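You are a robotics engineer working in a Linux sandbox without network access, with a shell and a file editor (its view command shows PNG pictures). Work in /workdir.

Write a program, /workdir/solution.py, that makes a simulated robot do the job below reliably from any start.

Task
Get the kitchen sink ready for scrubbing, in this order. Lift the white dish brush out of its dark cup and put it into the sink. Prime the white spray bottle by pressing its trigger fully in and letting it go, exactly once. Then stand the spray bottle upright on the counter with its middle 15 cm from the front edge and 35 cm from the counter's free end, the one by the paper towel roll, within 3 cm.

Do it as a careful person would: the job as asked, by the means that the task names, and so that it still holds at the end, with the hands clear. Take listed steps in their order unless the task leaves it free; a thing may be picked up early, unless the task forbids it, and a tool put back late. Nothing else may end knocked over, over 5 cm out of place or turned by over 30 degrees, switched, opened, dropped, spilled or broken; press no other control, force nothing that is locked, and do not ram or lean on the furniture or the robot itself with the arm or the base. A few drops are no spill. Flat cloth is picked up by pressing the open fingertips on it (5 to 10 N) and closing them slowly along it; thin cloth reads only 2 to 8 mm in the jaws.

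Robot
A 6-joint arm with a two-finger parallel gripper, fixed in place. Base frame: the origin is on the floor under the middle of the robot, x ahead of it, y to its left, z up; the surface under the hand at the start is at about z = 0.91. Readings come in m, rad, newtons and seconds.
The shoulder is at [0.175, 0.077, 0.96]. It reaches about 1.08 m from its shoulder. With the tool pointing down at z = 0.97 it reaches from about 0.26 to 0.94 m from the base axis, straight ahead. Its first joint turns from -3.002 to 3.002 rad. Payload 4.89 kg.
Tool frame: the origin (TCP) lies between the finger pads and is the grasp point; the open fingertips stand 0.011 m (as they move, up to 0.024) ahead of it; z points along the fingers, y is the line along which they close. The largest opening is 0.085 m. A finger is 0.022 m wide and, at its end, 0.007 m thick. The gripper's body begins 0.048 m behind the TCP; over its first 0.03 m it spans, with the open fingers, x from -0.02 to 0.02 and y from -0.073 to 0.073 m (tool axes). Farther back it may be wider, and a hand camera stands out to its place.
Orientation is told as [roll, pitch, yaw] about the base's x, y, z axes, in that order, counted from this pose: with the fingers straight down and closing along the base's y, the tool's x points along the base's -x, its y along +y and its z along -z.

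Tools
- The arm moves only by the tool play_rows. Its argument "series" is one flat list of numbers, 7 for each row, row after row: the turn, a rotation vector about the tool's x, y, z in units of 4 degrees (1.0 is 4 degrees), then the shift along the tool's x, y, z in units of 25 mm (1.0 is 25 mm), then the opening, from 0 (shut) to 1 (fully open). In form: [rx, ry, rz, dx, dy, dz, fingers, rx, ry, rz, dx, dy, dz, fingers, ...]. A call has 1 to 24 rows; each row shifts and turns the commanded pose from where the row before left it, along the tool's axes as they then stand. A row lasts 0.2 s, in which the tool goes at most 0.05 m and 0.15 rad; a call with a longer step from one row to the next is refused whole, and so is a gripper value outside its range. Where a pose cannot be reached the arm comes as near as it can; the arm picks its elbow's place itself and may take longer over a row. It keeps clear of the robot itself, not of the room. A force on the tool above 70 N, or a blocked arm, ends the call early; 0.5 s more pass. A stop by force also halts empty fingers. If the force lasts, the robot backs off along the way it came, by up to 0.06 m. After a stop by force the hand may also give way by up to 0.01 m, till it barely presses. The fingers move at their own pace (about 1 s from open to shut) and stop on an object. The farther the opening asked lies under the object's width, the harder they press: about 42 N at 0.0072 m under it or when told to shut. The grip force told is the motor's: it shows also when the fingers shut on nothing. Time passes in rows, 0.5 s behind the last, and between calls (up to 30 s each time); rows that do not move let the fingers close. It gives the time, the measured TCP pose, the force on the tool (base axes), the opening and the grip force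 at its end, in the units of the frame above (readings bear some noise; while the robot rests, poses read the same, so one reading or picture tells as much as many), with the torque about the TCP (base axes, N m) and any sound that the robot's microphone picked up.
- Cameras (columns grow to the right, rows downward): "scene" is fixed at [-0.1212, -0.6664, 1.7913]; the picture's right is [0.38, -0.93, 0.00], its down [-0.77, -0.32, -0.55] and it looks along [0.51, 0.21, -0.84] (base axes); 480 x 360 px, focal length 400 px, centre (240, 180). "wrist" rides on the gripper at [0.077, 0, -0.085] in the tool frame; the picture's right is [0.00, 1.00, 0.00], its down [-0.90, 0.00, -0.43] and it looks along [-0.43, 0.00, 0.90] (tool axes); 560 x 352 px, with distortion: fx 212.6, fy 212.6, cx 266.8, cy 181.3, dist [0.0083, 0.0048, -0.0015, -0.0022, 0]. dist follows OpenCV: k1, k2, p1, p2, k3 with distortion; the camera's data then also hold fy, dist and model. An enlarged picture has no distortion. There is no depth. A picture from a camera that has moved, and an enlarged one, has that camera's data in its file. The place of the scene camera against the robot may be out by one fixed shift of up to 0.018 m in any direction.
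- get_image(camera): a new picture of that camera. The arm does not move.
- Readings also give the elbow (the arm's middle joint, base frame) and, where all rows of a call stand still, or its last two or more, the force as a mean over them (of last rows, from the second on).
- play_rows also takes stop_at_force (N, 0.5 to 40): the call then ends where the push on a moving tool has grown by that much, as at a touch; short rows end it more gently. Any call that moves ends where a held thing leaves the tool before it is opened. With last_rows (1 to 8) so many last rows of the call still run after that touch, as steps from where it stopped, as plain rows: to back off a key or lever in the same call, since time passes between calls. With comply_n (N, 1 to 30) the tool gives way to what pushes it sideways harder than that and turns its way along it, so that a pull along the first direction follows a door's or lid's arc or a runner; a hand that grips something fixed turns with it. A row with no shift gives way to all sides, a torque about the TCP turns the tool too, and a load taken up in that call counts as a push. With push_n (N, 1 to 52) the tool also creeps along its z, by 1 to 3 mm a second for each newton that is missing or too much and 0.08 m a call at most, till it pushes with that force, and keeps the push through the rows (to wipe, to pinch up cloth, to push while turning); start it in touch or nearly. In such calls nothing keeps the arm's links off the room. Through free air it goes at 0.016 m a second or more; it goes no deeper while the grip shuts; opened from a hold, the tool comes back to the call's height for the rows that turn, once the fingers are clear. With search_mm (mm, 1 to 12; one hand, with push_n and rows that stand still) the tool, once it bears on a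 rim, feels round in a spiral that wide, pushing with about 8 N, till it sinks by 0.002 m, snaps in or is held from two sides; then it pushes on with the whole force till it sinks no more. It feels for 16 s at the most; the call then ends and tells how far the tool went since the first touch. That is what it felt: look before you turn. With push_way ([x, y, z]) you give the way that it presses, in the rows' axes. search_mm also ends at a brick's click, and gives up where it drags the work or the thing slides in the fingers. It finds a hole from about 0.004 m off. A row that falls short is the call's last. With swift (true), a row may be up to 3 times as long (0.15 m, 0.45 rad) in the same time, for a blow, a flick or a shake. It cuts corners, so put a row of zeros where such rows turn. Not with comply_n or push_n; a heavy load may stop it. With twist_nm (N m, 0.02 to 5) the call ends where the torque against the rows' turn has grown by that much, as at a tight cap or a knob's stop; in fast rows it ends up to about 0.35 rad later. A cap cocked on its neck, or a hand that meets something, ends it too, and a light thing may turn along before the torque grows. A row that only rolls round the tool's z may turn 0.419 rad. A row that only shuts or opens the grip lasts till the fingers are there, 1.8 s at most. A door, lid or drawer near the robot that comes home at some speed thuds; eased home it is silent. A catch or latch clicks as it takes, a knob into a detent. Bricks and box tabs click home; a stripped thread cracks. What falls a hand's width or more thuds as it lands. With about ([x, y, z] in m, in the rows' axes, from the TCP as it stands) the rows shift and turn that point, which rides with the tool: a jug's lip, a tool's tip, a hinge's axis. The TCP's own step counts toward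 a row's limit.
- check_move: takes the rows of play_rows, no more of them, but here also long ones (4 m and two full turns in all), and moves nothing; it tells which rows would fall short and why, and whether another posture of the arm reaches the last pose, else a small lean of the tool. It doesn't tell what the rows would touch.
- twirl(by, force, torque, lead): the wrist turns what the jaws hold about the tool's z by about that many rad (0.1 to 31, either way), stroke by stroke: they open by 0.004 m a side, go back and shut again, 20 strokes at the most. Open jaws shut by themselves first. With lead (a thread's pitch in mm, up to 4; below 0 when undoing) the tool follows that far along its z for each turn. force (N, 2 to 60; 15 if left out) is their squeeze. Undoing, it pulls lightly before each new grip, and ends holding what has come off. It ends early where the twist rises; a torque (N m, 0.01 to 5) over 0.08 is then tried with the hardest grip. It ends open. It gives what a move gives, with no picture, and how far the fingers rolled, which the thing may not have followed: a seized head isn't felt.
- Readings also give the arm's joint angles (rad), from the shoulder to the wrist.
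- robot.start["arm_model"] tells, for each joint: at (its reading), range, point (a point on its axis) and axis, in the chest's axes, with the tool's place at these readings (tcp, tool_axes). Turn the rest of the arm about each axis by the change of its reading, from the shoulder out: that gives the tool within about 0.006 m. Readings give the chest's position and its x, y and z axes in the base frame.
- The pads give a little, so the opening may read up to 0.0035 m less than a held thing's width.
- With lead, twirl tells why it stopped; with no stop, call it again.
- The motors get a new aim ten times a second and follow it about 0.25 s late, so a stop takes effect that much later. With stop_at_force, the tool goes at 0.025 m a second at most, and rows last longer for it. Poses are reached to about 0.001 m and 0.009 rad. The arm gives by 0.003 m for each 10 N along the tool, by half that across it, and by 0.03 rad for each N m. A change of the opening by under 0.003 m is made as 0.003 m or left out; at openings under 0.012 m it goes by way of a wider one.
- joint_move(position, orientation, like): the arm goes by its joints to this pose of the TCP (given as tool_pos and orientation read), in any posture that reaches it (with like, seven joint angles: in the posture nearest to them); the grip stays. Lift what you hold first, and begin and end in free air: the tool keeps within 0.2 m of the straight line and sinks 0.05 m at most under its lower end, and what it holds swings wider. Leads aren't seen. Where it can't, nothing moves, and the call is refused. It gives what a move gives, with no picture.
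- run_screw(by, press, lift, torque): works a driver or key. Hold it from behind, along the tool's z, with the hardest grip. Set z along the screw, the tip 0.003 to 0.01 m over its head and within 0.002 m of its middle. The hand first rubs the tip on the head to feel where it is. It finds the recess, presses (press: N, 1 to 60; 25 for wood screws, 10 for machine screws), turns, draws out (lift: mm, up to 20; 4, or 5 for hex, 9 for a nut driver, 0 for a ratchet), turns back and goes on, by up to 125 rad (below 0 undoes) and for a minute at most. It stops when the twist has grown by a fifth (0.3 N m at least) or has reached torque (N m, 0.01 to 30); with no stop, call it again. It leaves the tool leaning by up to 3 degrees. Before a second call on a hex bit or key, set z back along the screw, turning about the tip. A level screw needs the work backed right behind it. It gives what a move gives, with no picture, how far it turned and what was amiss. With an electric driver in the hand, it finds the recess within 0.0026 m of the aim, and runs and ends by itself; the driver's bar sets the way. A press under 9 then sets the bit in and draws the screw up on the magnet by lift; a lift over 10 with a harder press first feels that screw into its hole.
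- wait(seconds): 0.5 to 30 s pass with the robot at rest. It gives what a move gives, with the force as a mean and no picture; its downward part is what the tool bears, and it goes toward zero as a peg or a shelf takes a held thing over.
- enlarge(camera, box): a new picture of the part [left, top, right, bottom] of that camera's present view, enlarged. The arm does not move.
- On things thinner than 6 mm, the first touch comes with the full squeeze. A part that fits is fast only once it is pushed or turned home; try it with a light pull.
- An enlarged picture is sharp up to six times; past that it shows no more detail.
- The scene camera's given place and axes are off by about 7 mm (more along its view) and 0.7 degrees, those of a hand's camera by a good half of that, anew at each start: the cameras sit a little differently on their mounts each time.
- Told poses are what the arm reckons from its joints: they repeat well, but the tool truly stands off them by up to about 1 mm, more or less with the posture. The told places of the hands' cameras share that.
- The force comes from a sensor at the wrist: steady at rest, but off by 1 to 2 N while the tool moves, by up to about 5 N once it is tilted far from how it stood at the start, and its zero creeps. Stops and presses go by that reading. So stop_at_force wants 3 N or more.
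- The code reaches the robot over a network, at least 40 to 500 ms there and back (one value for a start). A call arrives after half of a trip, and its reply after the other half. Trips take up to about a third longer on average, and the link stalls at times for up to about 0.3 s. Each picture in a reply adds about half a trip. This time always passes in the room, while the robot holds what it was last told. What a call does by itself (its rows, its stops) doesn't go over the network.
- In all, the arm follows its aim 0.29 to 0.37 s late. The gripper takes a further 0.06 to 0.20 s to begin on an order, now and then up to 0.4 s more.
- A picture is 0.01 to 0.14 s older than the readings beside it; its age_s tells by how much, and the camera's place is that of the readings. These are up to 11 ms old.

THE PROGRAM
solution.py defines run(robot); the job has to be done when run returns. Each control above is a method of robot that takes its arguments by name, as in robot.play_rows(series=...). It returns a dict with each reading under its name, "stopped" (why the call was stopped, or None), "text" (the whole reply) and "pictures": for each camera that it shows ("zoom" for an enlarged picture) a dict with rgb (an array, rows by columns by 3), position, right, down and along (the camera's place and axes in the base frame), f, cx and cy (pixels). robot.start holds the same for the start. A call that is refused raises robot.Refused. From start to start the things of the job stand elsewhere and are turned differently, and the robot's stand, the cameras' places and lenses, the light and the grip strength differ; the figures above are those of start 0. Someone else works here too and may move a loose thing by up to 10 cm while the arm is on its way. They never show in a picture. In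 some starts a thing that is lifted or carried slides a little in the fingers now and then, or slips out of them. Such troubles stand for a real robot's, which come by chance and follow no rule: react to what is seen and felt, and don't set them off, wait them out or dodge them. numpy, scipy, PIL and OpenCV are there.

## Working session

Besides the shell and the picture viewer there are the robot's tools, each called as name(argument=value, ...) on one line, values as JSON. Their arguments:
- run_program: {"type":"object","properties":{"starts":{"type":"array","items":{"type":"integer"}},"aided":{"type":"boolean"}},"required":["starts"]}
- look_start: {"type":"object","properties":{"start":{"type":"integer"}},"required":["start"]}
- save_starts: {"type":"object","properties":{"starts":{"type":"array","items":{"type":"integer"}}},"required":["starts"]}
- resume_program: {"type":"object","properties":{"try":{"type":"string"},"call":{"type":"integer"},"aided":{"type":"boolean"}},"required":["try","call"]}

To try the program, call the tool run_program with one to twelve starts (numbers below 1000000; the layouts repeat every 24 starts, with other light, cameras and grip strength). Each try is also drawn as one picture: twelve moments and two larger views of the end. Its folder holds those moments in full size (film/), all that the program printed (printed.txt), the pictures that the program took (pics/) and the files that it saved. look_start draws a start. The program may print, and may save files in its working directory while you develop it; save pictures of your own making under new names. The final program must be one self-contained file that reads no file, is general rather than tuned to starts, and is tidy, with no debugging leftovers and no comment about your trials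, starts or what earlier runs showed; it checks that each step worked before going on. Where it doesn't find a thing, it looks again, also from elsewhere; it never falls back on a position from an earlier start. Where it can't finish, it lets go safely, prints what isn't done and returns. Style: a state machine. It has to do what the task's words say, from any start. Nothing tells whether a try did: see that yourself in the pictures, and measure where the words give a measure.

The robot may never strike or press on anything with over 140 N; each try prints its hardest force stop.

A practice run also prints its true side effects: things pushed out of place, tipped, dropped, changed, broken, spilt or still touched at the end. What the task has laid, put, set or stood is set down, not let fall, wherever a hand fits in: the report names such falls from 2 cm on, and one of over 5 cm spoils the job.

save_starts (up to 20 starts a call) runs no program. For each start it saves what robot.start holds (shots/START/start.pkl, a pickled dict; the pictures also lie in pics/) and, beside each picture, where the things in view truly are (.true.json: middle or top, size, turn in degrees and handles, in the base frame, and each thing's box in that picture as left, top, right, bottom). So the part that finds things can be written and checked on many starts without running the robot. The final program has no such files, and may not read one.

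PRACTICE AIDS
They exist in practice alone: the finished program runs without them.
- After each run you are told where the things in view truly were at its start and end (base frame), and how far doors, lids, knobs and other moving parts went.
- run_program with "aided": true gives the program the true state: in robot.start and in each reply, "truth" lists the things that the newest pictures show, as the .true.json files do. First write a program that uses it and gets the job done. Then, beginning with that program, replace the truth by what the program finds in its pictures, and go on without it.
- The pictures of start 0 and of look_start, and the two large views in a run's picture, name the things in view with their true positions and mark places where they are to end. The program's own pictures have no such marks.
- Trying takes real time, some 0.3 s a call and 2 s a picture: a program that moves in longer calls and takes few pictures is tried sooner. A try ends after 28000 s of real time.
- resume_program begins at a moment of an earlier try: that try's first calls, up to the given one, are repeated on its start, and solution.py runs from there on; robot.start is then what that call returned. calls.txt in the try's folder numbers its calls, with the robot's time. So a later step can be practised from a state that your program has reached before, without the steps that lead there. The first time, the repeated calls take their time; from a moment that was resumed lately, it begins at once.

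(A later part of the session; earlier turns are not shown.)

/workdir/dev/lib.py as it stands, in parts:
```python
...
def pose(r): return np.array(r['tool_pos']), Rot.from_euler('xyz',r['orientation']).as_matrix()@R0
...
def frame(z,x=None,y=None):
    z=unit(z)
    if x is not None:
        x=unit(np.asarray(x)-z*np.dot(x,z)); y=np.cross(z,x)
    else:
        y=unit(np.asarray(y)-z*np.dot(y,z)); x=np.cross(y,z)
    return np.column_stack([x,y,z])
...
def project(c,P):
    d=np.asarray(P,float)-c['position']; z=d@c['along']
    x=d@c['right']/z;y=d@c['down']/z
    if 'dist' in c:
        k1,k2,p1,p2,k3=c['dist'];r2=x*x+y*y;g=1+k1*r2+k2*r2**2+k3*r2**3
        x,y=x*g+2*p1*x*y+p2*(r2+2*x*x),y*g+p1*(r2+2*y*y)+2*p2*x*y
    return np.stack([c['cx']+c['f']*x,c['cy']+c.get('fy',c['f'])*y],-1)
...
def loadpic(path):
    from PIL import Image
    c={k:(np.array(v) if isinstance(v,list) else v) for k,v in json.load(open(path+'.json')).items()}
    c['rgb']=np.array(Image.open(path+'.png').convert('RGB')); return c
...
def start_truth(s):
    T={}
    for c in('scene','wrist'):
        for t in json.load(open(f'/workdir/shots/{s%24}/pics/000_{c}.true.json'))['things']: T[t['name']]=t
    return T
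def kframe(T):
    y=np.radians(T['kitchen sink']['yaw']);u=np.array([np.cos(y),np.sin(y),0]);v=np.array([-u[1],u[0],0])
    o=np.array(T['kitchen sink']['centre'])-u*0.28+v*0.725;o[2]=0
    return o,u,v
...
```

View /workdir/dev/m.png

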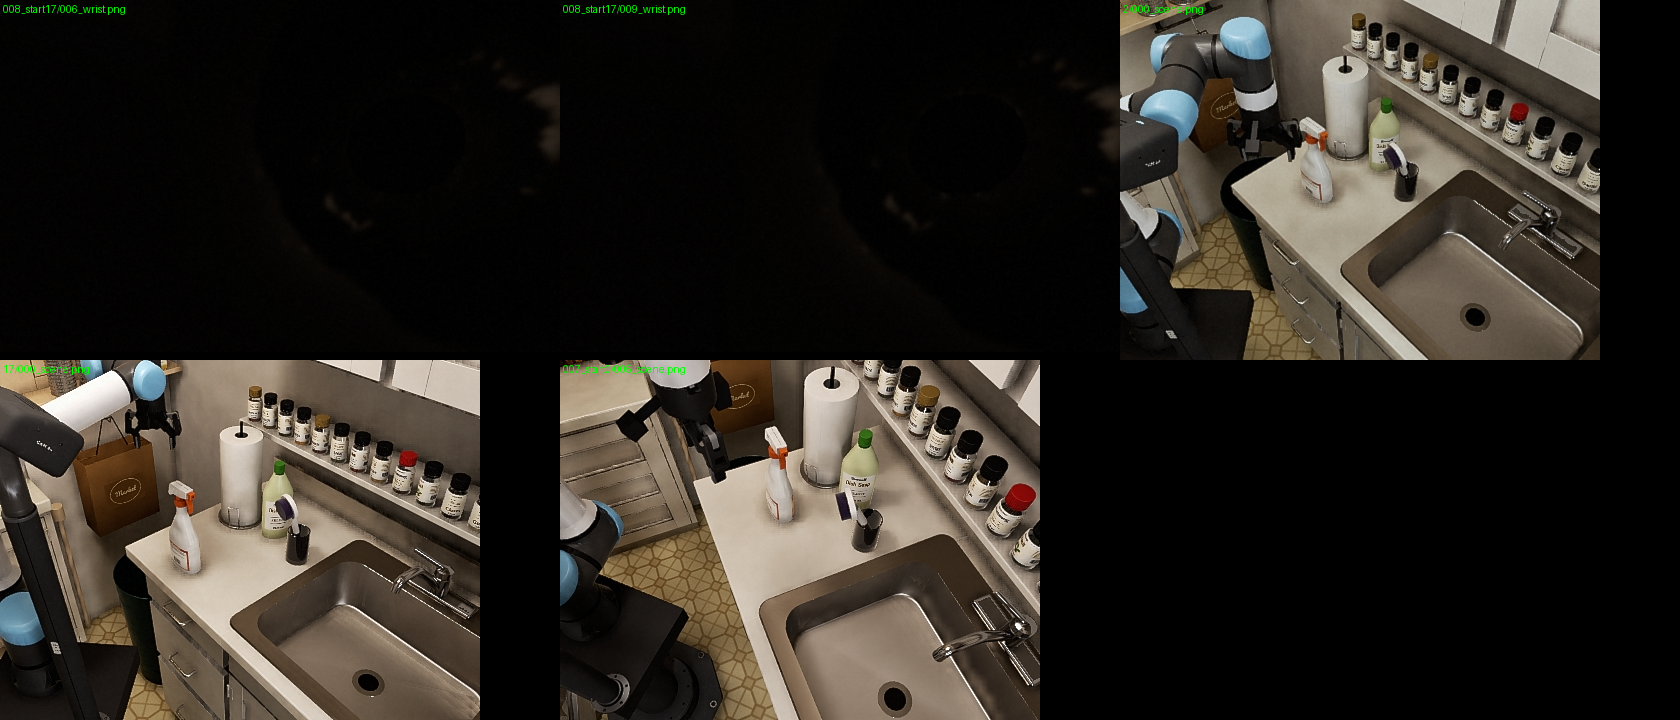

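```bash
cd /workdir && mkdir -p src && cat > src/a_geom.py <<'E'
# ---------------------------------------------------------------- geometry

UP = np.array([0.0, 0.0, 1.0])
TOOL_DOWN = np.diag([-1.0, 1.0, -1.0])      # tool axes at orientation [0, 0, 0]
CAMERA_AT = np.array([0.077, 0.0, -0.085])  # hand camera, in the tool frame
CAMERA_ALONG = np.array([-0.43, 0.0, 0.903])
MAX_WIDTH = 0.085


def unit(v):
    v = np.asarray(v, float)
    return v / np.maximum(np.linalg.norm(v, axis=-1, keepdims=True), 1e-12)


def heading(angle):
    return np.array([np.cos(angle), np.sin(angle), 0.0])


def turn(axis, angle):
    return Rotation.from_rotvec(unit(axis) * angle).as_matrix()


def axes(z, x):
    """Right-handed axes with the given z, and x as near to the given x as can be."""
    z = unit(z)
    x = unit(x - z * np.dot(x, z))
    return np.column_stack([x, np.cross(z, x), z])


class Pose:
    """A place and three axes."""

    def __init__(self, p, R):
        self.p, self.R = np.asarray(p, float), np.asarray(R, float)

    def __matmul__(self, other):
        return Pose(self.p + self.R @ other.p, self.R @ other.R)

    def inverse(self):
        return Pose(-self.R.T @ self.p, self.R.T)

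    def world(self, points):
        return np.asarray(points, float) @ self.R.T + self.p

    def local(self, points):
        return (np.asarray(points, float) - self.p) @ self.R

    def shifted(self, shift):
        return Pose(self.p + shift, self.R)

    def backed(self, distance):
        return self.shifted(-distance * self.R[:, 2])

    def rotation_to(self, other):
        return Rotation.from_matrix(self.R.T @ other.R).as_rotvec()

    def gap(self, other):
        return np.linalg.norm(other.p - self.p), np.linalg.norm(self.rotation_to(other))


def between(a, b, step, angle_step):
    """Places and axes at even steps from pose a to pose b, both included."""
    distance, angle = a.gap(b)
    count = max(1, int(np.ceil(max(distance / step, angle / angle_step))))
    t = np.linspace(0, 1, count + 1)[:, None]
    return a.p + t * (b.p - a.p), a.R @ Rotation.from_rotvec(t * a.rotation_to(b)).as_matrix()


def viewpoint(eye, target, camera_side):
    """The tool pose whose camera looks from eye at target, mounted toward camera_side."""
    R = axes(target - eye, camera_side) @ axes(CAMERA_ALONG, np.array([1.0, 0, 0])).T
    return Pose(eye - R @ CAMERA_AT, R)


def ball_row(a, b, radius, count):
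    """Balls (x, y, z, radius) in a row from a to b."""
    return np.c_[np.linspace(a, b, count), np.full(count, radius)]


def placed(pose, balls):
    return np.c_[pose.world(balls[:, :3]), balls[:, 3]]


E
cat > src/b_arm.py <<'E'
# ---------------------------------------------------------------- the arm and the room

def hand_balls(width):
    """The gripper, its camera and the last link as balls in the tool frame."""
    balls = [(0, 0, -0.07, 0.024), (0, 0, -0.10, 0.04), (0, 0, -0.135, 0.042),
             (0, 0, -0.17, 0.042), (0, 0, -0.205, 0.044), (0, 0, -0.242, 0.046),
             (0, 0, -0.27, 0.042), (0.086, 0, -0.103, 0.028), (0.055, 0, -0.125, 0.022)]
    tip = 0.013 - 0.15 * width
    for side in (-1, 1):
        balls += [(0, side * (width / 2 + 0.004), tip, 0.011),
                  (0, side * (width / 2 + 0.008), tip - 0.02, 0.012),
                  (0, side * (width / 2 + 0.014), -0.04, 0.018),
                  (0, side * (0.036 + 0.2 * width), -0.065, 0.022)]
    return np.array(balls)


class Arm:
    """Closed-form kinematics of the arm in its elbow-up posture."""

    def __init__(self, start):
        model = start["arm_model"]
        point = np.array(model["point"]) + start["chest position"]
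        lateral, wrist_axis = unit(model["axis"][1]), unit(model["axis"][5])
        self.foot = point[0]
        self.shoulder_out = (point[1] - point[0]) @ lateral
        self.forearm_out = (point[4] - point[0]) @ lateral
        self.wrist_out = (point[5] - point[0]) @ lateral
        self.upper = np.linalg.norm(np.cross(point[3] - point[1], lateral))
        self.fore = np.linalg.norm(np.cross(point[4] - point[3], lateral))
        self.link = abs((point[6] - point[5]) @ wrist_axis)
        self.hand = np.linalg.norm(np.cross(
            np.add(model["tcp"], start["chest position"]) - point[5], wrist_axis))
        self.limits = np.array(model["range"])[[0, 1, 3, 4, 5, 6]]
        self.limits[2, 0] = 0.15             # keep off the stretched elbow
        self.limits[4] = 0.25, np.pi - 0.25  # and off the straight wrist

    def solve(self, p, R):
        """Joint angles and link balls for an array of tool poses."""
        x, z = R[:, :, 0], R[:, :, 2]
        wrist = p - self.hand * z - self.foot
        reach = np.hypot(wrist[:, 0], wrist[:, 1])
        q1 = np.arctan2(wrist[:, 1], wrist[:, 0]) - np.arcsin(np.minimum(self.wrist_out / reach, 1))
        ahead = np.c_[np.cos(q1), np.sin(q1), 0 * q1]
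        lateral = np.cross(UP, ahead)
        q5 = np.arccos(np.clip((z * lateral).sum(1), -1, 1))
        link = unit(np.cross(z, lateral))
        knee = wrist - self.link * link
        r, h = (knee * ahead).sum(1), knee[:, 2]
        q3 = np.arccos(np.clip((r * r + h * h - self.upper ** 2 - self.fore ** 2)
                               / (2 * self.upper * self.fore), -1, 1))
        q2 = np.arctan2(r, h) - np.arctan2(self.fore * np.sin(q3), self.upper + self.fore * np.cos(q3))
        q4 = q2 + q3 + np.pi / 2 - np.arctan2((link * ahead).sum(1), link[:, 2])
        q4 = (q4 - self.limits[3].mean() + np.pi) % (2 * np.pi) + self.limits[3].mean() - np.pi
        q6 = np.arctan2((x * np.cross(link, z)).sum(1), -(x * link).sum(1))
        elbow = self.upper * (ahead * np.sin(q2)[:, None] + UP * np.cos(q2)[:, None])
        fore_start = elbow + lateral * self.forearm_out
        fore_end = knee + lateral * (self.forearm_out - self.wrist_out)
        balls = [(knee + link * t, 0.044) for t in (-0.025, 0.015, 0.055)]
        balls += [(fore_end + lateral * t, 0.044) for t in (-0.025, 0.02, 0.07)]
        balls += [(fore_start + t * (fore_end - fore_start), 0.046) for t in np.arange(1, 9) / 9]
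        balls += [(fore_start, 0.062), (elbow + lateral * self.shoulder_out, 0.07)]
        centres = np.stack([c for c, _ in balls], 1) + self.foot
        return np.c_[q1, q2, q3, q4, q5, q6], centres, np.array([radius for _, radius in balls])

    def slack(self, q):
        """How far the nearest joint is from its end, for each row of q."""
        return np.minimum(q - self.limits[:, 0], self.limits[:, 1] - q).min(1)


# The kitchen's frame: the origin is the counter's corner between front edge and free end;
# x points to the wall, y out over the free end, z up. Boxes are (low corner, high corner).
RIM = np.array([[0.038, -1.022], [0.570, -0.428]])
BOWL = np.array([[0.080, -0.980], [0.480, -0.470]])
SINK_FLOOR = -0.168
FURNITURE = np.array([
    [[0.00, -0.47, -0.9], [0.70, 0.00, 0.0]],         # counter: free end,
    [[0.00, -1.00, -0.9], [0.08, -0.40, 0.002]],      # front of the sink,
    [[0.48, -1.00, -0.9], [0.70, -0.40, 0.002]],      # behind it,
    [[0.00, -1.60, -0.9], [0.70, -0.98, 0.002]],      # beyond it
    [[0.00, -1.00, -0.9], [0.70, -0.40, SINK_FLOOR]],
    [[0.60, -1.60, -0.9], [0.90, 0.60, 1.5]],         # wall
    [[0.425, -1.30, 0.265], [0.70, 0.00, 0.40]],      # spice shelf
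    [[0.36, -1.60, 0.55], [0.70, 0.00, 1.5]],         # wall cabinet
    [[0.275, -0.745, 0.13], [0.55, -0.705, 0.195]],   # spout
    [[0.40, -0.745, 0.06], [0.55, -0.705, 0.195]],
    [[0.48, -0.83, 0.0], [0.58, -0.62, 0.15]],        # tap
    [[0.03, -1.60, 0.0], [0.60, -1.02, 0.30]],        # dish rack
    [[0.29, -0.19, 0.0], [0.60, -0.03, 0.29]],        # paper towel stand
    [[0.355, -0.12, 0.0], [0.38, -0.095, 0.335]],
])
MAST_HEAD = np.array([[[-0.20, -0.31, 1.47], [0.02, -0.20, 1.60]]])  # the robot's own, base frame


def box_distance(points, boxes):
    out = np.maximum(boxes[:, 0] - points[..., None, :], points[..., None, :] - boxes[:, 1])
    return (np.linalg.norm(np.maximum(out, 0), axis=-1) + np.minimum(out.max(-1), 0)).min(-1)


class Space:
    """Tells how clear of the furniture and of loose things the arm, hand and load stay."""

    def __init__(self, arm, kitchen, things, width, load=None):
        self.arm, self.kitchen = arm, kitchen
        self.things = np.vstack([[[0, 0, -9, 0]]] + list(things))
        self.hand = hand_balls(width) if load is None else np.vstack([hand_balls(width), load])

    def clearance(self, p, R):
        """The clearance at each pose; it also shrinks as a joint nears its end."""
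        q, centres, radii = self.arm.solve(p, R)
        centres = np.hstack([centres, p[:, None] + np.einsum("nij,kj->nki", R, self.hand[:, :3])])
        radii = np.r_[radii, self.hand[:, 3]]
        to_things = cdist(centres.reshape(-1, 3), self.things[:, :3]) - self.things[:, 3]
        distance = np.minimum(box_distance(self.kitchen.local(centres), FURNITURE),
                              to_things.min(1).reshape(len(p), -1))
        distance = np.minimum(distance, box_distance(centres, MAST_HEAD))
        clear = np.minimum((distance - radii).min(1), 0.2 * self.arm.slack(q))
        return clear, q

    def along(self, poses):
        """The clearance at short steps along straight moves through the poses."""
        legs = [between(a, b, 0.015, 0.06) for a, b in zip(poses, poses[1:] or poses)]
        clear, q = self.clearance(np.vstack([p for p, _ in legs]), np.vstack([R for _, R in legs]))
        clear[1:][np.abs(np.diff(q, axis=0)).max(1) > 0.35] = -1.0
        return clear

    def least(self, *poses):
        return self.along(poses).min()


E
cat > dev/head.py <<'E'
import numpy as np, cv2, time, pickle
from scipy.spatial.transform import Rotation
from scipy.spatial.distance import cdist
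from scipy import optimize, ndimage
E
cat dev/head.py src/a_geom.py src/b_arm.py > dev/core.py; cat > dev/g1.py <<'E'
import sys; sys.path.insert(0,'/workdir/dev')
from core import *
import lib
for s in (0,11,13,9,21):
    st=pickle.load(open(f'shots/{s}/start.pkl','rb'));T=lib.start_truth(s);o,u,v=lib.kframe(T)
    K=Pose(o+UP*0.91,np.c_[u,v,UP]);arm=Arm(st)
    p,R=lib.pose(st);print(np.round(arm.solve(p[None],R[None])[0][0]-np.array(st['joint angles'])[[0,1,3,4,5,6]],3),arm.hand,arm.link,arm.upper,arm.fore)
    h=K.R@unit([-0.46,-0.1,0.88]);g0=K.world([0.319,-0.387,0.14]);n=K.R@heading(np.radians(169))
    B=Pose(g0,axes(h,n))
    head=np.array([[0.012+0.005,0.024*np.cos(a),0.10+0.024*np.sin(a),0.012] for a in np.arange(8)*np.pi/4]+[[0.035,0.017*np.cos(a),0.095+0.017*np.sin(a),0.014] for a in np.arange(6)*np.pi/3])
    cup=placed(K,ball_row([0.356,-0.373,0.02],[0.356,-0.373,0.075],0.04,3));soap=placed(K,ball_row([0.389,-0.25,0.04],[0.389,-0.25,0.21],0.045,5))
    c=np.array(T['spray bottle']['centre']);bot=ball_row([c[0],c[1],0.95],[c[0],c[1],1.14],0.06,5)
    sp=Space(arm,K,[placed(B,head),cup,soap,bot],0.05)
    res=[]
    for t in(0.0,0.015):
     for phi in range(0,360,10):
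      for al in(50,60,70,80,90,100):
        for fl in(-1,1):
            w=B.R@heading(np.radians(phi));z=w*np.sin(np.radians(al))-h*np.cos(np.radians(al))
            G=Pose(g0+h*t,axes(z,fl*h))
            cl,q=sp.clearance(G.p[None],G.R[None])
            if cl[0]<0: continue
            sp2=Space(arm,K,[cup,soap,bot],0.02)
            res.append((round(min(sp.least(G.backed(0.07),G),sp2.least(G,G.shifted(h*0.13))),3),t,phi,al,fl,np.round(z@K.R,2),np.round(q[0],2)))
    res.sort(key=lambda r:-r[0])
    for r in res[:5]+[r for r in res if r[4]==1][:3]: print('  ',*r)
E
python3 dev/g1.py
```

```text
[-0.     0.    -0.002  0.001 -0.    -0.   ] 0.24202003975659872 0.09999320944830677 0.4249701244300557 0.39203215370173505
   0.024 0.015 260 80 -1 [0.41 0.9  0.12] [-1.56  0.86  0.99 -0.06  0.37  2.43]
   0.024 0.015 260 80 1 [0.41 0.9  0.12] [-1.56  0.86  0.99 -0.06  0.37 -0.71]
   0.024 0.015 270 70 -1 [ 0.33  0.94 -0.11] [-1.55  0.72  1.09  0.5   0.43  2.94]
   0.021 0.0 260 80 -1 [0.41 0.9  0.12] [-1.55  0.89  0.97 -0.06  0.36  2.42]
   0.021 0.0 260 80 1 [0.41 0.9  0.12] [-1.55  0.89  0.97 -0.06  0.36 -0.72]
   0.024 0.015 260 80 1 [0.41 0.9  0.12] [-1.56  0.86  0.99 -0.06  0.37 -0.71]
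   0.021 0.0 260 80 1 [0.41 0.9  0.12] [-1.55  0.89  0.97 -0.06  0.36 -0.72]
   0.015 0.015 270 70 1 [ 0.33  0.94 -0.11] [-1.55  0.72  1.09  0.5   0.43 -0.21]
[-0.001 -0.002 -0.     0.    -0.    -0.001] 0.24210000242954804 0.1000480879940809 0.4250353873159751 0.3919984283876005
   0.032 0.015 260 80 -1 [0.41 0.9  0.12] [-1.66  1.03  0.66 -0.15  0.46  2.5 ]
   0.025 0.015 260 70 -1 [ 0.47  0.88 -0.04] [-1.67  0.84  0.92  0.29  0.39  2.85]
   0.025 0.015 270 70 -1 [ 0.33  0.94 -0.11] [-1.64  0.91  0.75  0.31  0.53  2.89]
   0.024 0.015 260 80 1 [0.41 0.9  0.12] [-1.66  1.03  0.66 -0.15  0.46 -0.64]
   0.023 0.0 260 70 -1 [ 0.47  0.88 -0.04] [-1.66  0.86  0.92  0.31  0.38  2.85]
   0.024 0.015 260 80 1 [0.41 0.9  0.12] [-1.66  1.03  0.66 -0.15  0.46 -0.64]
   0.021 0.0 260 80 1 [0.41 0.9  0.12] [-1.65  1.06  0.65 -0.14  0.45 -0.65]
   0.02 0.015 250 80 1 [0.55 0.82 0.18] [-1.67  1.    0.79 -0.34  0.35 -0.87]
[ 0.     0.001 -0.003 -0.002 -0.     0.   ] 0.2420801205497147 0.09993628978534627 0.4250384308650921 0.3919984180497211
   0.032 0.015 260 80 -1 [0.41 0.9  0.12] [-1.71  0.9   0.92 -0.    0.51  2.53]
   0.027 0.015 250 80 -1 [0.55 0.82 0.18] [-1.73  0.87  1.03 -0.15  0.4   2.35]
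   0.025 0.015 260 70 -1 [ 0.47  0.88 -0.04] [-1.72  0.74  1.1   0.36  0.45  2.84]
   0.025 0.015 270 70 -1 [ 0.33  0.94 -0.11] [-1.7   0.79  0.96  0.38  0.58  2.87]
   0.024 0.015 260 80 1 [0.41 0.9  0.12] [-1.71  0.9   0.92 -0.    0.51 -0.61]
   0.024 0.015 260 80 1 [0.41 0.9  0.12] [-1.71  0.9   0.92 -0.    0.51 -0.61]
   0.021 0.0 260 80 1 [0.41 0.9  0.12] [-1.7   0.92  0.91  0.01  0.51 -0.61]
   0.021 0.015 250 80 1 [0.55 0.82 0.18] [-1.73  0.87  1.03 -0.15  0.4  -0.79]
[-0.001  0.001 -0.001 -0.    -0.    -0.001] 0.2420000000000033 0.10004024190293827 0.4250110624470403 0.39198721914011436
   0.02 0.015 270 70 -1 [ 0.33  0.94 -0.11] [-0.73  0.62  1.26  0.58  0.41  2.95]
   0.02 0.015 300 70 1 [-0.1   0.94 -0.33] [-0.64  0.8   0.83  0.54  0.8  -0.18]
   0.019 0.0 270 70 -1 [ 0.33  0.94 -0.11] [-0.73  0.65  1.26  0.61  0.4   2.96]
   0.019 0.0 290 50 -1 [ 0.2   0.82 -0.53] [-0.66  0.51  1.32  1.24  0.69 -2.86]
   0.018 0.015 260 80 -1 [0.41 0.9  0.12] [-0.74  0.77  1.15 -0.01  0.34  2.4 ]
   0.02 0.015 300 70 1 [-0.1   0.94 -0.33] [-0.64  0.8   0.83  0.54  0.8  -0.18]
   0.018 0.015 260 80 1 [0.41 0.9  0.12] [-0.74  0.77  1.15 -0.01  0.34 -0.74]
   0.016 0.0 260 80 1 [0.41 0.9  0.12] [-0.74  0.8   1.14 -0.01  0.33 -0.75]
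[ 0.001 -0.    -0.001  0.001  0.001  0.001] 0.24203010480045228 0.09993345503661484 0.4249445980128747 0.39197779950179024
   0.032 0.015 260 80 -1 [0.41 0.9  0.12] [-1.61  0.75  1.2   0.07  0.42  2.47]
   0.025 0.015 270 70 -1 [ 0.33  0.94 -0.11] [-1.6   0.62  1.26  0.54  0.49  2.91]
   0.024 0.015 260 80 1 [0.41 0.9  0.12] [-1.61  0.75  1.2   0.07  0.42 -0.67]
   0.023 0.0 260 80 -1 [0.41 0.9  0.12] [-1.6   0.77  1.19  0.08  0.41  2.47]
   0.021 0.0 260 80 1 [0.41 0.9  0.12] [-1.6   0.77  1.19  0.08  0.41 -0.68]
   0.024 0.015 260 80 1 [0.41 0.9  0.12] [-1.61  0.75  1.2   0.07  0.42 -0.67]
   0.021 0.0 260 80 1 [0.41 0.9  0.12] [-1.6   0.77  1.19  0.08  0.41 -0.68]
   0.02 0.015 300 70 1 [-0.1   0.94 -0.33] [-1.5   0.78  0.86  0.52  0.87 -0.22]
```

```bash
cd /workdir && cat > dev/fitb.py <<'E'
import sys; sys.path.insert(0,'/workdir/dev')
from core import *
import lib
def cyl(c,ax,r0,r1,t0,t1,n=20):
    R=axes(ax,np.array([0.3,0.8,0.5]));a=np.arange(n)*2*np.pi/n;ring=np.c_[np.cos(a),np.sin(a),0*a]@R.T
    return np.vstack([c+ring*r0+unit(ax)*t0,c+ring*r1+unit(ax)*t1])
def purple(rgb):
    f=cv2.GaussianBlur(rgb.astype(np.float32),(0,0),1.2)+3;R,G,B=f[...,0],f[...,1],f[...,2]
    return (B>1.12*G)&(R>1.03*G)&(B>0.8*R)
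views=[]
for s,fs in((0,['004_start0/pics/'+x for x in('007_zoom','015_zoom','020_zoom','021_zoom','028_zoom')]),(9,['005_start9/pics/'+x for x in('025_zoom','015_wrist')])):
    o,u,v=lib.kframe(lib.start_truth(s));K=Pose(o+UP*0.91,np.c_[u,v,UP])
    for f in fs:
        c=lib.loadpic('runs/'+f);views.append((c,K,purple(c['rgb'])))
def parts(x):
    n=heading(x[3])*np.cos(x[4])+UP*np.sin(x[4]);c=x[:3]
    return [(cyl(c,n,x[5],x[6],0,x[7]),1),(cyl(c,n,0.034,0.034,-0.011,0),0)]
def render(c,K,x):
    im=np.zeros(c['rgb'].shape[:2],np.uint8)
    for P,l in sorted(parts(x),key=lambda p:-np.linalg.norm(K.world(p[0]).mean(0)-c['position'])):
        cv2.fillConvexPoly(im,cv2.convexHull((lib.project(c,K.world(P))*16).astype(np.int32)),l,8,4)
    return im>0
def cost(x):
    return sum(1-(r&m).sum()/(r|m).sum() for c,K,m in views for r in[render(c,K,x)])
x=np.array([0.272,-0.394,0.232,np.radians(169),-0.2,0.028,0.028,0.02]);sc=np.array([.005,.005,.005,.1,.1,.002,.002,.002])
for _ in range(3):
    x=optimize.minimize(cost,x,method='Nelder-Mead',options=dict(initial_simplex=np.vstack([x,x+np.diag(sc)]),maxfev=900)).x
print(x.round(4),np.degrees(x[3:5]),cost(x))
ims=[]
for c,K,m in views[1:]:
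    im=c['rgb'].copy()[:350]
    for P,l in parts(x): cv2.polylines(im,[cv2.convexHull((lib.project(c,K.world(P))).astype(np.int32))],True,(0,255,0))
    ims.append(im[::-1,::-1])
cv2.imwrite('dev/m.png',np.vstack([np.hstack(ims[:3]),np.hstack(ims[3:6])])[...,::-1])
E
python3 dev/fitb.py
```

```text
[ 0.2716 -0.4012  0.2255  2.909  -0.2146  0.0214  0.0266  0.0183] [166.67458435 -12.29812461] 0.810581529163355
```

View /workdir/dev/m.png

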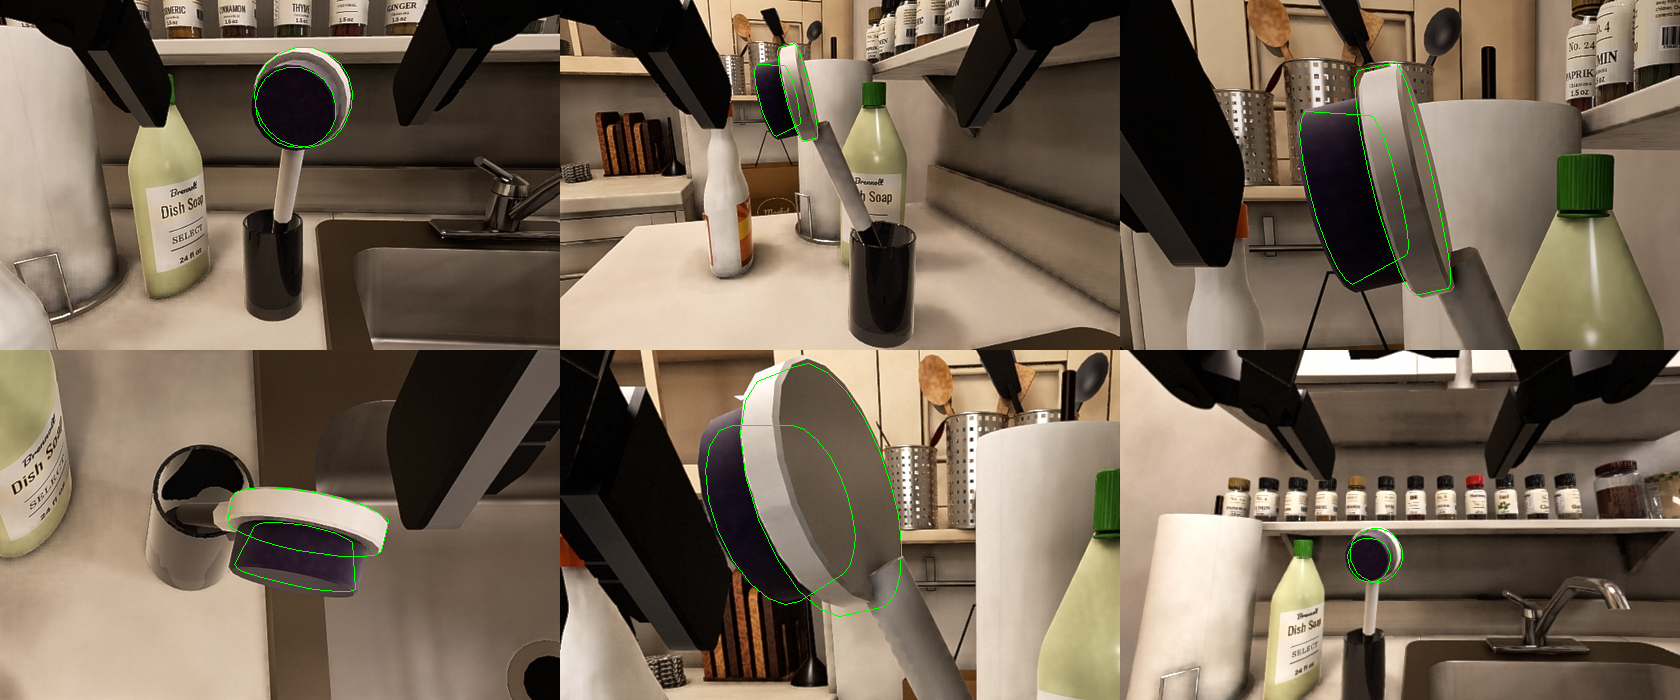

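```bash
cd /workdir && cat > dev/col.py <<'E'
import sys; sys.path.insert(0,'/workdir/dev')
from core import *
import lib
import glob
H={k:[] for k in('or','pu','gr','ct')}
rows=[]
for s in range(24):
    st=pickle.load(open(f'shots/{s}/start.pkl','rb'));T=lib.start_truth(s);o,u,v=lib.kframe(T);K=Pose(o+UP*0.91,np.c_[u,v,UP])
    for cn,c in st['pictures'].items():
        f=cv2.GaussianBlur(c['rgb'].astype(np.float32),(0,0),0.8)+4;L=np.log(f)
        rg=L[...,0]-L[...,1];bg=L[...,2]-L[...,1]
        def roi(P,r,key,frac):
            z=(P-c['position'])@c['along']
            if z<0.03: return None
            x,y=lib.project(c,P);rr=int(r*c['f']/z)+3
            if not(rr<x<f.shape[1]-rr and rr<y<f.shape[0]-rr): return None
            sl=(slice(int(y)-rr,int(y)+rr),slice(int(x)-rr,int(x)+rr));k=key[sl].ravel();i=np.argsort(-k)[:max(4,int(len(k)*frac))]
            return np.round([np.median(a[sl].ravel()[i]) for a in(rg,bg,np.exp(L[...,1]))],2)
        b=np.array(T['spray bottle']['centre']);b[2]=1.13
        m=L[...,1]>np.percentile(L[...,1],75)
        print(s,cn[0],'white',np.round([np.median(rg[m]),np.median(bg[m])],2),'or',roi(b,0.05,rg,0.04),'pu',roi(K.world([0.26,-0.398,0.222]),0.035,bg,0.1),'gr',roi(K.world([0.389,-0.25,0.238]),0.025,-rg,0.1))
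E
python3 dev/col.py | tr -s ' ' | cut -c1-120
```

```text
0 s white [ 0.07 -0.1 ] or [ 0.96 -1.21 52.61] pu [ 0.35 0.46 28.71] gr [-0.73 -1.65 83.49]
0 w white [ 0.1 -0.13] or [ 1.04 -1.22 44.75] pu None gr [-0.69 -1.66 92.1 ]
1 s white [ 0.09 -0.1 ] or [ 0.93 -1.04 60.55] pu [ 0.4 0.52 24.17] gr [-0.69 -1.53 83.99]
1 w white [ 0.1 -0.12] or None pu None gr None
2 s white [ 0.03 -0.09] or [ 0.93 -1.17 50.29] pu [ 0.29 0.43 25.73] gr [-0.76 -1.52 77.61]
2 w white [ 0.12 -0.16] or [ 1.04 -1.57 56.23] pu [ 0.46 0.29 20.15] gr None
3 s white [ 0.09 -0.11] or [ 1. -1.29 56.54] pu [ 0.42 0.48 23.54] gr [-0.71 -1.61 82.1 ]
3 w white [ 0.06 -0.1 ] or [ 1.03 -1.45 53.8 ] pu [ 0.38 0.34 23.03] gr None
4 s white [ 0.1 -0.09] or [ 0.97 -0.95 51.46] pu [ 0.38 0.29 28.22] gr [-0.73 -1.71 67.37]
4 w white [ 0.09 -0.1 ] or [ 1.01 -1.24 62.98] pu [ 0.35 0.37 42.34] gr [ -0.7 -1.57 106.56]
5 s white [ 0.09 -0.13] or [ 1.16 -1.37 33.87] pu [ 0.38 0.29 27.05] gr [-0.69 -1.77 79.11]
5 w white [ 0.1 -0.14] or [ 1.08 -1.54 48.46] pu [ 0.44 0.32 19. ] gr None
6 s white [ 0.05 -0.08] or [ 0.93 -1.25 56.74] pu [ 0.31 0.47 33.24] gr [-0.76 -1.55 98.39]
6 w white [ 0.05 -0.07] or None pu None gr None
7 s white [ 0.06 -0.07] or [ 0.94 -1.19 62.82] pu [ 0.34 0.44 30.26] gr [-0.7 -1.47 98.14]
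7 w white [ 0.08 -0.1 ] or [ 0.93 -0.93 63.59] pu None gr [ -0.63 -1.32 117.89]
8 s white [ 0.05 -0.08] or [ 0.99 -1.12 49.43] pu [ 0.31 0.3 31.54] gr [-0.7 -1.62 83.71]
8 w white [ 0.03 -0.07] or None pu None gr None
9 s white [ 0.05 -0.09] or [ 0.94 -1.26 58.09] pu [ 0.34 0.51 22.99] gr [-0.71 -1.42 91.81]
9 w white [ 0.09 -0.11] or [ 0.98 -1.46 65.75] pu [ 0.3 0.3 42.86] gr None
10 s white [ 0.05 -0.05] or [ 0.94 -0.94 47.66] pu [ 0.34 0.4 30.76] gr [-0.8 -1.73 62.43]
10 w white [ 0.1 -0.14] or None pu None gr None
11 s white [ 0.06 -0.1 ] or [ 0.92 -1.11 57.09] pu [ 0.34 0.39 27.16] gr [-0.75 -1.63 85.43]
11 w white [ 0.08 -0.11] or [ 1.03 -1.51 47.36] pu [ 0.33 0.3 38.72] gr [-0.05 -0.07 6.09]
12 s white [ 0.09 -0.09] or [ 1.17 -1.24 32.29] pu [ 0.42 0.37 23.86] gr [-0.71 -1.77 64.28]
12 w white [ 0.06 -0.07] or None pu [ 0.33 0.32 26.74] gr None
13 s white [ 0.04 -0.04] or [ 0.96 -1.08 48.91] pu [ 0.31 0.45 26.95] gr [-0.81 -1.63 67.21]
13 w white [ 0.08 -0.12] or None pu None gr None
14 s white [ 0.08 -0.1 ] or [ 0.95 -1.27 71.89] pu [ 0.39 0.5 30.12] gr [ -0.68 -1.47 106.16]
14 w white [ 0.09 -0.13] or None pu None gr None
15 s white [ 0.1 -0.12] or [ 1.02 -1.16 50.69] pu [ 0.39 0.48 24.99] gr [-0.74 -1.69 68.61]
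15 w white [ 0.09 -0.12] or None pu [ 0.28 0.18 37.65] gr None
16 s white [ 0.05 -0.08] or [ 0.9 -0.89 53.76] pu [ 0.34 0.54 21.13] gr [-0.8 -1.59 66.1 ]
16 w white [ 0.11 -0.13] or None pu None gr None
17 s white [ 0.07 -0.1 ] or [ 1.03 -1.31 44.27] pu [ 0.35 0.42 29.51] gr [-0.7 -1.53 88. ]
17 w white [ 0.09 -0.15] or None pu None gr None
18 s white [ 0.07 -0.09] or [ 0.98 -1.31 59.23] pu [ 0.35 0.37 33.63] gr [ -0.67 -1.56 100.87]
18 w white [ 0.12 -0.2 ] or None pu None gr None
19 s white [ 0.04 -0.08] or [ 0.99 -1.22 45.96] pu [ 0.26 0.39 36.74] gr [-0.76 -1.68 85.51]
19 w white [ 0.08 -0.1 ] or [ 0.96 -0.93 45.45] pu [ 0.32 0.22 28.06] gr None
20 s white [ 0.05 -0.11] or [ 1.1 -1.31 33.5 ] pu [ 0.33 0.31 24.9 ] gr [-0.78 -1.79 63.87]
20 w white [-0.01 -0.05] or None pu None gr None
21 s white [ 0.09 -0.1 ] or [ 0.96 -1.21 63.04] pu [ 0.38 0.49 25.23] gr [-0.73 -1.59 75.3 ]
21 w white [ 0.07 -0.1 ] or [ 1.07 -1.28 41.83] pu None gr None
22 s white [ 0.04 -0.05] or [ 0.89 -1.03 63.42] pu [ 0.3 0.47 30.67] gr [-0.81 -1.65 77.6 ]
22 w white [ 0.08 -0.09] or [ 1.08 -1.42 42.99] pu None gr None
23 s white [ 0.11 -0.13] or [ 1.06 -1.46 53.56] pu [ 0.4 0.45 28.45] gr [-0.71 -1.67 93.28]
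23 w white [ 0.1 -0.15] or [ 1.08 -1.56 53.67] pu None gr [ 0.1 -0.19 28.26]
```

```bash
cd /workdir && python3 - <<'E'
s=open('src/b_arm.py').read()
s=s.replace('''    def slack(self, q):''','''    def pose(self, q):
        """The tool's pose at these joint angles."""
        ahead = heading(q[0])
        lateral = np.cross(UP, ahead)
        upper, fore, link = (ahead * np.sin(a) + UP * np.cos(a)
                             for a in (q[1], q[1] + q[2], q[1] + q[2] - q[3] + np.pi / 2))
        z = lateral * np.cos(q[4]) + np.cross(lateral, link) * np.sin(q[4])
        x = np.cross(link, z) * np.sin(q[5]) - link * np.cos(q[5])
        return Pose(self.foot + self.upper * upper + self.fore * fore + self.link * link
                    + self.wrist_out * lateral + self.hand * z, axes(z, x))

    def angles(self, pose):
        return self.solve(pose.p[None], pose.R[None])[0][0]

    def balls(self, pose, width):
        """The whole arm and hand as balls in the base frame."""
        _, centres, radii = self.solve(pose.p[None], pose.R[None])
        return np.vstack([np.c_[centres[0], radii], placed(pose, hand_balls(width))])

    def slack(self, q):''')
s=s.replace('''RIM = np''','''COUNTER_HEIGHT = 0.91
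RIM = np''')
open('src/b_arm.py','w').write(s)
E
cat > src/c_see.py <<'E'
# ---------------------------------------------------------------- pictures

class View:
    """A picture with its camera, its colour masks and the part that the robot leaves open."""

    def __init__(self, picture, robot_balls):
        self.camera = Pose(picture["position"],
                           np.column_stack([picture[k] for k in ("right", "down", "along")]))
        self.focal = np.array([picture["f"], picture.get("fy", picture["f"])], float)
        self.centre = np.array([picture["cx"], picture["cy"]], float)
        self.dist = np.array(picture.get("dist", np.zeros(5)), float)
        rgb = cv2.GaussianBlur(picture["rgb"].astype(np.float32), (0, 0), 0.8) + 4
        self.size = np.array(rgb.shape[1::-1])
        self.light = np.log(rgb.mean(2))
        red, blue = np.log(rgb[..., 0] / rgb[..., 1]), np.log(rgb[..., 2] / rgb[..., 1])
        soft = cv2.GaussianBlur(rgb, (0, 0), 1.0)
        violet = np.log(soft[..., ::2] / soft[..., 1:2])
        self.masks = {
            "orange": (red > 0.66) & (blue < -0.45) & (rgb[..., 0] > 45),
            "purple": ((violet[..., 0] > 0.1) & (violet[..., 1] > 0.08)
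                       & (violet[..., 1] > violet[..., 0] - 0.35) & (soft[..., 2] > 16)),
            "green": (red < -0.4) & (blue < -0.6) & (rgb[..., 1] > 35)}
        hidden = np.zeros(self.light.shape, np.uint8)
        for ball in robot_balls:
            outline = self.outline(ball[:3], ball[3] + 0.003)
            if outline is not None:
                cv2.fillConvexPoly(hidden, cv2.convexHull(outline.astype(np.int32)), 1)
        self.open = 1 - hidden

    def project(self, points):
        local = self.camera.local(points)
        flat = np.clip(local[..., :2] / np.maximum(local[..., 2:], 1e-4), -4, 4)
        x, y = flat[..., 0], flat[..., 1]
        k1, k2, p1, p2, k3 = self.dist
        r2 = np.minimum(x * x + y * y, 4)
        gain = 1 + r2 * (k1 + r2 * (k2 + r2 * k3))
        bent = np.stack([x * gain + 2 * p1 * x * y + p2 * (r2 + 2 * x * x),
                         y * gain + 2 * p2 * x * y + p1 * (r2 + 2 * y * y)], -1)
        return bent * self.focal + self.centre

    def ray(self, pixel):
        flat = cv2.undistortPoints(((pixel - self.centre) / self.focal).reshape(1, 1, 2),
                                   np.eye(3), self.dist).ravel()
        return unit(self.camera.R @ np.r_[flat, 1])

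    def outline(self, centre, radius):
        """Pixels round a ball, or None if it isn't in front of the camera."""
        way = centre - self.camera.p
        distance = np.linalg.norm(way)
        if distance < 1.2 * radius or way @ self.camera.R[:, 2] < 0.5 * radius:
            return None
        across = axes(way, self.camera.R[:, 0] + 0.01 * self.camera.R[:, 1])
        spread = radius / np.sqrt(1 - (radius / distance) ** 2)
        return self.project(centre + spread * ring(12) @ across.T)

    def window(self, centre, radius):
        """The picture's box (low and high corner) that shows a ball, or None."""
        outline = self.outline(centre, radius)
        if outline is None:
            return None
        low = np.maximum(outline.min(0), 0).astype(int)
        high = np.minimum(outline.max(0), self.size).astype(int)
        return (low, high) if (high - low).min() >= 8 else None

    def sample(self, points):
        """Log brightness at a grid of points in space, and whether each is in sight."""
        pixels = self.project(points).astype(np.float32)
        light = cv2.remap(self.light, pixels, None, cv2.INTER_LINEAR, borderMode=cv2.BORDER_REPLICATE)
        return light, cv2.remap(self.open, pixels, None, cv2.INTER_NEAREST) > 0

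    def blobs(self, colour, count=4):
        """The largest patches of a colour, as rays through their middles."""
        joined = cv2.morphologyEx(self.masks[colour].astype(np.uint8), cv2.MORPH_CLOSE, np.ones((3, 3)))
        _, _, stats, middles = cv2.connectedComponentsWithStats(joined)
        areas = stats[1:, cv2.CC_STAT_AREA]
        return [self.ray(middles[i + 1]) for i in np.argsort(-areas)[:count] if areas[i] >= 10]

    def at_height(self, ray, z):
        """Where a ray comes down to a height, or None."""
        reach = (z - self.camera.p[2]) / ray[2] if abs(ray[2]) > 0.1 else -1
        return self.camera.p + reach * ray if reach > 0 else None


def ring(count):
    a = np.arange(count) * 2 * np.pi / count
    return np.c_[np.cos(a), np.sin(a), 0 * a]


def crossing(view_a, ray_a, view_b, ray_b):
    """The point where two rays come nearest, and how far they miss each other."""
    reach = np.linalg.lstsq(np.c_[ray_a, -ray_b], view_b.camera.p - view_a.camera.p, rcond=None)[0]
    a, b = view_a.camera.p + reach[0] * ray_a, view_b.camera.p + reach[1] * ray_b
    return (a + b) / 2, np.linalg.norm(a - b) if reach.min() > 0.03 else np.inf


def improve(score, pose, steps, tries=300):
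    """Shift and turn a pose to raise its score; steps are x, y, z and turns about them, 0 to hold."""
    steps = np.asarray(steps, float)
    free = np.flatnonzero(steps)

    def moved(x):
        change = np.zeros(6)
        change[free] = x * steps[free]
        return Pose(pose.p + change[:3], Rotation.from_rotvec(change[3:]).as_matrix() @ pose.R)

    simplex = np.vstack([np.zeros(len(free)), np.eye(len(free))])
    found = optimize.minimize(lambda x: -score(moved(x)), simplex[0], method="Nelder-Mead",
                              options=dict(initial_simplex=simplex, maxfev=tries, xatol=0.02, fatol=2e-3))
    return moved(found.x), -found.fun


# ---------------------------------------------------------------- finding the counter

def edge(a, b, bright_side):
    """Points along a line on the counter, each with the direction to its brighter side."""
    count = int(np.linalg.norm(np.subtract(b, a)) / 0.01)
    return np.c_[np.linspace(a, b, count), np.zeros(count), np.tile([*bright_side, 0], (count, 1))]


EDGES = {
    "front": edge((0, -0.01), (0, -0.75), (1, 0)),
    "end": edge((0.01, 0), (0.40, 0), (0, -1)),
    "rim": np.vstack([
        edge((RIM[0, 0] + 0.03, RIM[1, 1]), (RIM[1, 0] - 0.03, RIM[1, 1]), (0, 1)),
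        edge((RIM[0, 0] + 0.03, RIM[0, 1]), (RIM[1, 0] - 0.03, RIM[0, 1]), (0, -1)),
        edge((RIM[0, 0], RIM[0, 1] + 0.03), (RIM[0, 0], RIM[1, 1] - 0.03), (-1, 0))])}
ALL_EDGES = np.vstack(list(EDGES.values()))


def edge_contrast(view, kitchen, edges, spread):
    """For each edge point, from -1 to 1: is the counter's side the brighter? 0 where unseen."""
    sides = np.stack([edges[:, :3] + spread * edges[:, 3:], edges[:, :3] - spread * edges[:, 3:]])
    light, seen = view.sample(kitchen.world(sides))
    return np.tanh((light[0] - light[1]) / 0.3) * seen.all(0)


def refine_kitchen(views, kitchen):
    middle = Pose([0.15, -0.4, 0], np.eye(3))
    pose = kitchen @ middle
    for spreads in ((0.008, 0.016, 0.024), (0.003, 0.006, 0.009), (0.002, 0.004)):
        def score(trial):
            return sum(edge_contrast(view, trial @ middle.inverse(), ALL_EDGES, spread).mean()
                       for view in views for spread in spreads)
        pose, _ = improve(score, pose, np.array([1, 1, 0, 0, 0, 2.5]) * spreads[0])
    return pose @ middle.inverse()


def edges_seen(views, kitchen):
    """For each edge, the length of it that the best of the views confirms."""
    return {name: max((edge_contrast(view, kitchen, edges, 0.007) > 0.4).sum() for view in views) * 0.01
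            for name, edges in EDGES.items()}


def find_kitchen(views):
    """Search every place and turn of the counter's edges and the sink's rim, seen from above."""
    cell, span, half = 0.01, 190, 70
    ticks = np.arange(-span, span + 1) * cell
    plane = np.dstack([*np.meshgrid(ticks, ticks), np.full((len(ticks),) * 2, COUNTER_HEIGHT)])
    slopes = np.zeros((*plane.shape[:2], 2), np.float32)
    for view in views:
        light, seen = view.sample(plane)
        slope = np.dstack([cv2.Sobel(light, cv2.CV_32F, *d, scale=0.25) for d in ((1, 0), (0, 1))])
        slope /= np.hypot(np.linalg.norm(slope, axis=2, keepdims=True), 0.3)
        slopes += slope * cv2.erode(seen.astype(np.uint8), np.ones((3, 3)))[..., None]
    slopes = cv2.GaussianBlur(slopes, (0, 0), 0.8)
    middle = np.array([0.2, -0.5, 0])
    spots = plane[half:-half, half:-half]
    found = []
    for angle in np.radians(np.arange(0, 360, 2)):
        R = turn(UP, angle)
        template = np.zeros((2 * half + 1, 2 * half + 1, 2), np.float32)
        cells = np.rint((ALL_EDGES[:, :3] - middle) @ R.T / cell).astype(int) + half
        np.add.at(template, (cells[:, 1], cells[:, 0]), (ALL_EDGES[:, 3:] @ R.T)[:, :2])
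        match = cv2.matchTemplate(slopes, template, cv2.TM_CCORR)
        match[spots @ R[:, 0] < middle[0] + 0.15] = -1  # the robot stands in front of the counter
        best = np.unravel_index(match.argmax(), match.shape)
        found.append((match[best], Pose(spots[best] - R @ middle, R)))
    return refine_kitchen(views, max(found, key=lambda f: f[0])[1])


E
cat > dev/build.sh <<'E'
cd /workdir; cat dev/head.py src/[a-y]_*.py > dev/core.py
E
sh dev/build.sh; cat > dev/t1.py <<'E'
import sys; sys.path.insert(0,'/workdir/dev')
from core import *
import lib
for s in range(24):
    st=pickle.load(open(f'shots/{s}/start.pkl','rb'));T=lib.start_truth(s);o,u,v=lib.kframe(T);K=Pose(o+UP*0.91,np.c_[u,v,UP])
    arm=Arm(st);P=Pose(*lib.pose(st));assert max(arm.pose(arm.angles(P)).gap(P))<1e-6
    V=[View(c,arm.balls(P,0.085)) for c in st['pictures'].values()]
    out=''
    for vs in(V,V[:1]):
        t=time.time();k=find_kitchen(vs)
        out+=f" | {np.round(K.local(k.world([0.15,-0.35,0]))[:2]*1000-[150,-350]).astype(int)} {np.degrees(K.rotation_to(k)[2]):.1f} {np.round(list(edges_seen(vs,k).values()),2)} {time.time()-t:.1f}s"
    print(s,out)
E
python3 dev/t1.py
```

```text
0  | [-1 -3] 0.3 [0.67 0.39 0.71] 1.4s | [-1  3] 0.1 [0.67 0.27 0.71] 1.3s
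1  | [ 9 19] -1.5 [0.35 0.26 0.51] 1.3s | [19 14] 0.6 [0.56 0.27 0.7 ] 1.2s
2  | [ 5 -2] 0.5 [0.69 0.37 0.75] 1.3s | [ 5 -6] 0.6 [0.69 0.22 0.75] 1.2s
3  | [2 0] -0.2 [0.7  0.28 0.74] 1.3s | [-1  1] -0.1 [0.7  0.28 0.74] 1.2s
4  | [-7 -5] -0.1 [0.73 0.3  0.74] 1.2s | [ -7 -13] 0.0 [0.74 0.24 0.71] 1.2s
5  | [1 8] 0.8 [0.74 0.3  1.36] 1.2s | [ 6 12] 0.3 [0.61 0.2  1.38] 1.2s
6  | [ 1 -5] -0.4 [0.62 0.34 0.67] 1.2s | [ 0 -8] -0.2 [0.62 0.35 0.67] 1.1s
7  | [ 0 -8] 0.7 [0.69 0.39 0.74] 1.2s | [  0 -15] 0.9 [0.7  0.29 0.74] 1.1s
8  | [0 6] 0.3 [0.63 0.36 1.  ] 1.2s | [-1  6] 0.2 [0.41 0.36 0.99] 1.1s
9  | [-1 -5] 0.2 [0.74 0.31 1.07] 1.2s | [ 11 -25] 0.5 [0.61 0.24 0.65] 1.1s
10  | [6 7] -0.4 [0.54 0.07 0.81] 1.1s | [  9 -11] -0.1 [0.54 0.26 0.57] 1.1s
11  | [6 2] 0.4 [0.66 0.28 0.7 ] 1.2s | [11  8] -0.6 [0.74 0.28 0.72] 1.2s
12  | [-4 -9] 1.0 [0.64 0.19 0.59] 1.1s | [ -3 -41] 1.2 [0.67 0.   0.9 ] 1.1s
13  | [5 7] -0.1 [0.43 0.29 0.7 ] 1.1s | [3 9] 0.0 [0.28 0.29 0.4 ] 1.0s
14  | [-16  17] -0.1 [0.62 0.08 0.66] 1.0s | [-16  17] -0.3 [0.62 0.   0.66] 1.0s
15  | [-10  23] 0.3 [0.74 0.06 0.76] 1.1s | [-12  21] 0.7 [0.74 0.04 0.76] 1.0s
16  | [-3 20] 0.7 [0.73 0.06 0.75] 1.0s | [-4 21] 0.8 [0.73 0.01 0.76] 1.0s
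17  | [ 9 17] 1.5 [0.73 0.08 0.8 ] 1.0s | [20 25] -0.6 [0.74 0.29 0.8 ] 1.0s
18  | [-3 -3] -0.3 [0.41 0.31 0.97] 1.2s | [729 199] -0.6 [0.63 0.01 0.69] 1.1s
19  | [-11   1] 0.5 [0.63 0.34 0.71] 1.1s | [-11   5] 0.2 [0.63 0.32 0.71] 1.1s
20  | [ 0 26] 0.4 [0.62 0.24 0.93] 1.1s | [ 2 26] 0.4 [0.62 0.24 0.92] 1.1s
21  | [ 7 20] 0.0 [0.69 0.26 0.72] 1.1s | [ 8 21] -0.4 [0.7  0.26 0.72] 1.1s
22  | [-2 14] -0.2 [0.74 0.3  0.77] 1.1s | [-2 13] -0.1 [0.73 0.31 0.77] 1.1s
23  | [-1 11] -0.0 [0.55 0.28 0.61] 1.1s | [-2 11] 0.4 [0.56 0.29 0.61] 1.1s
```

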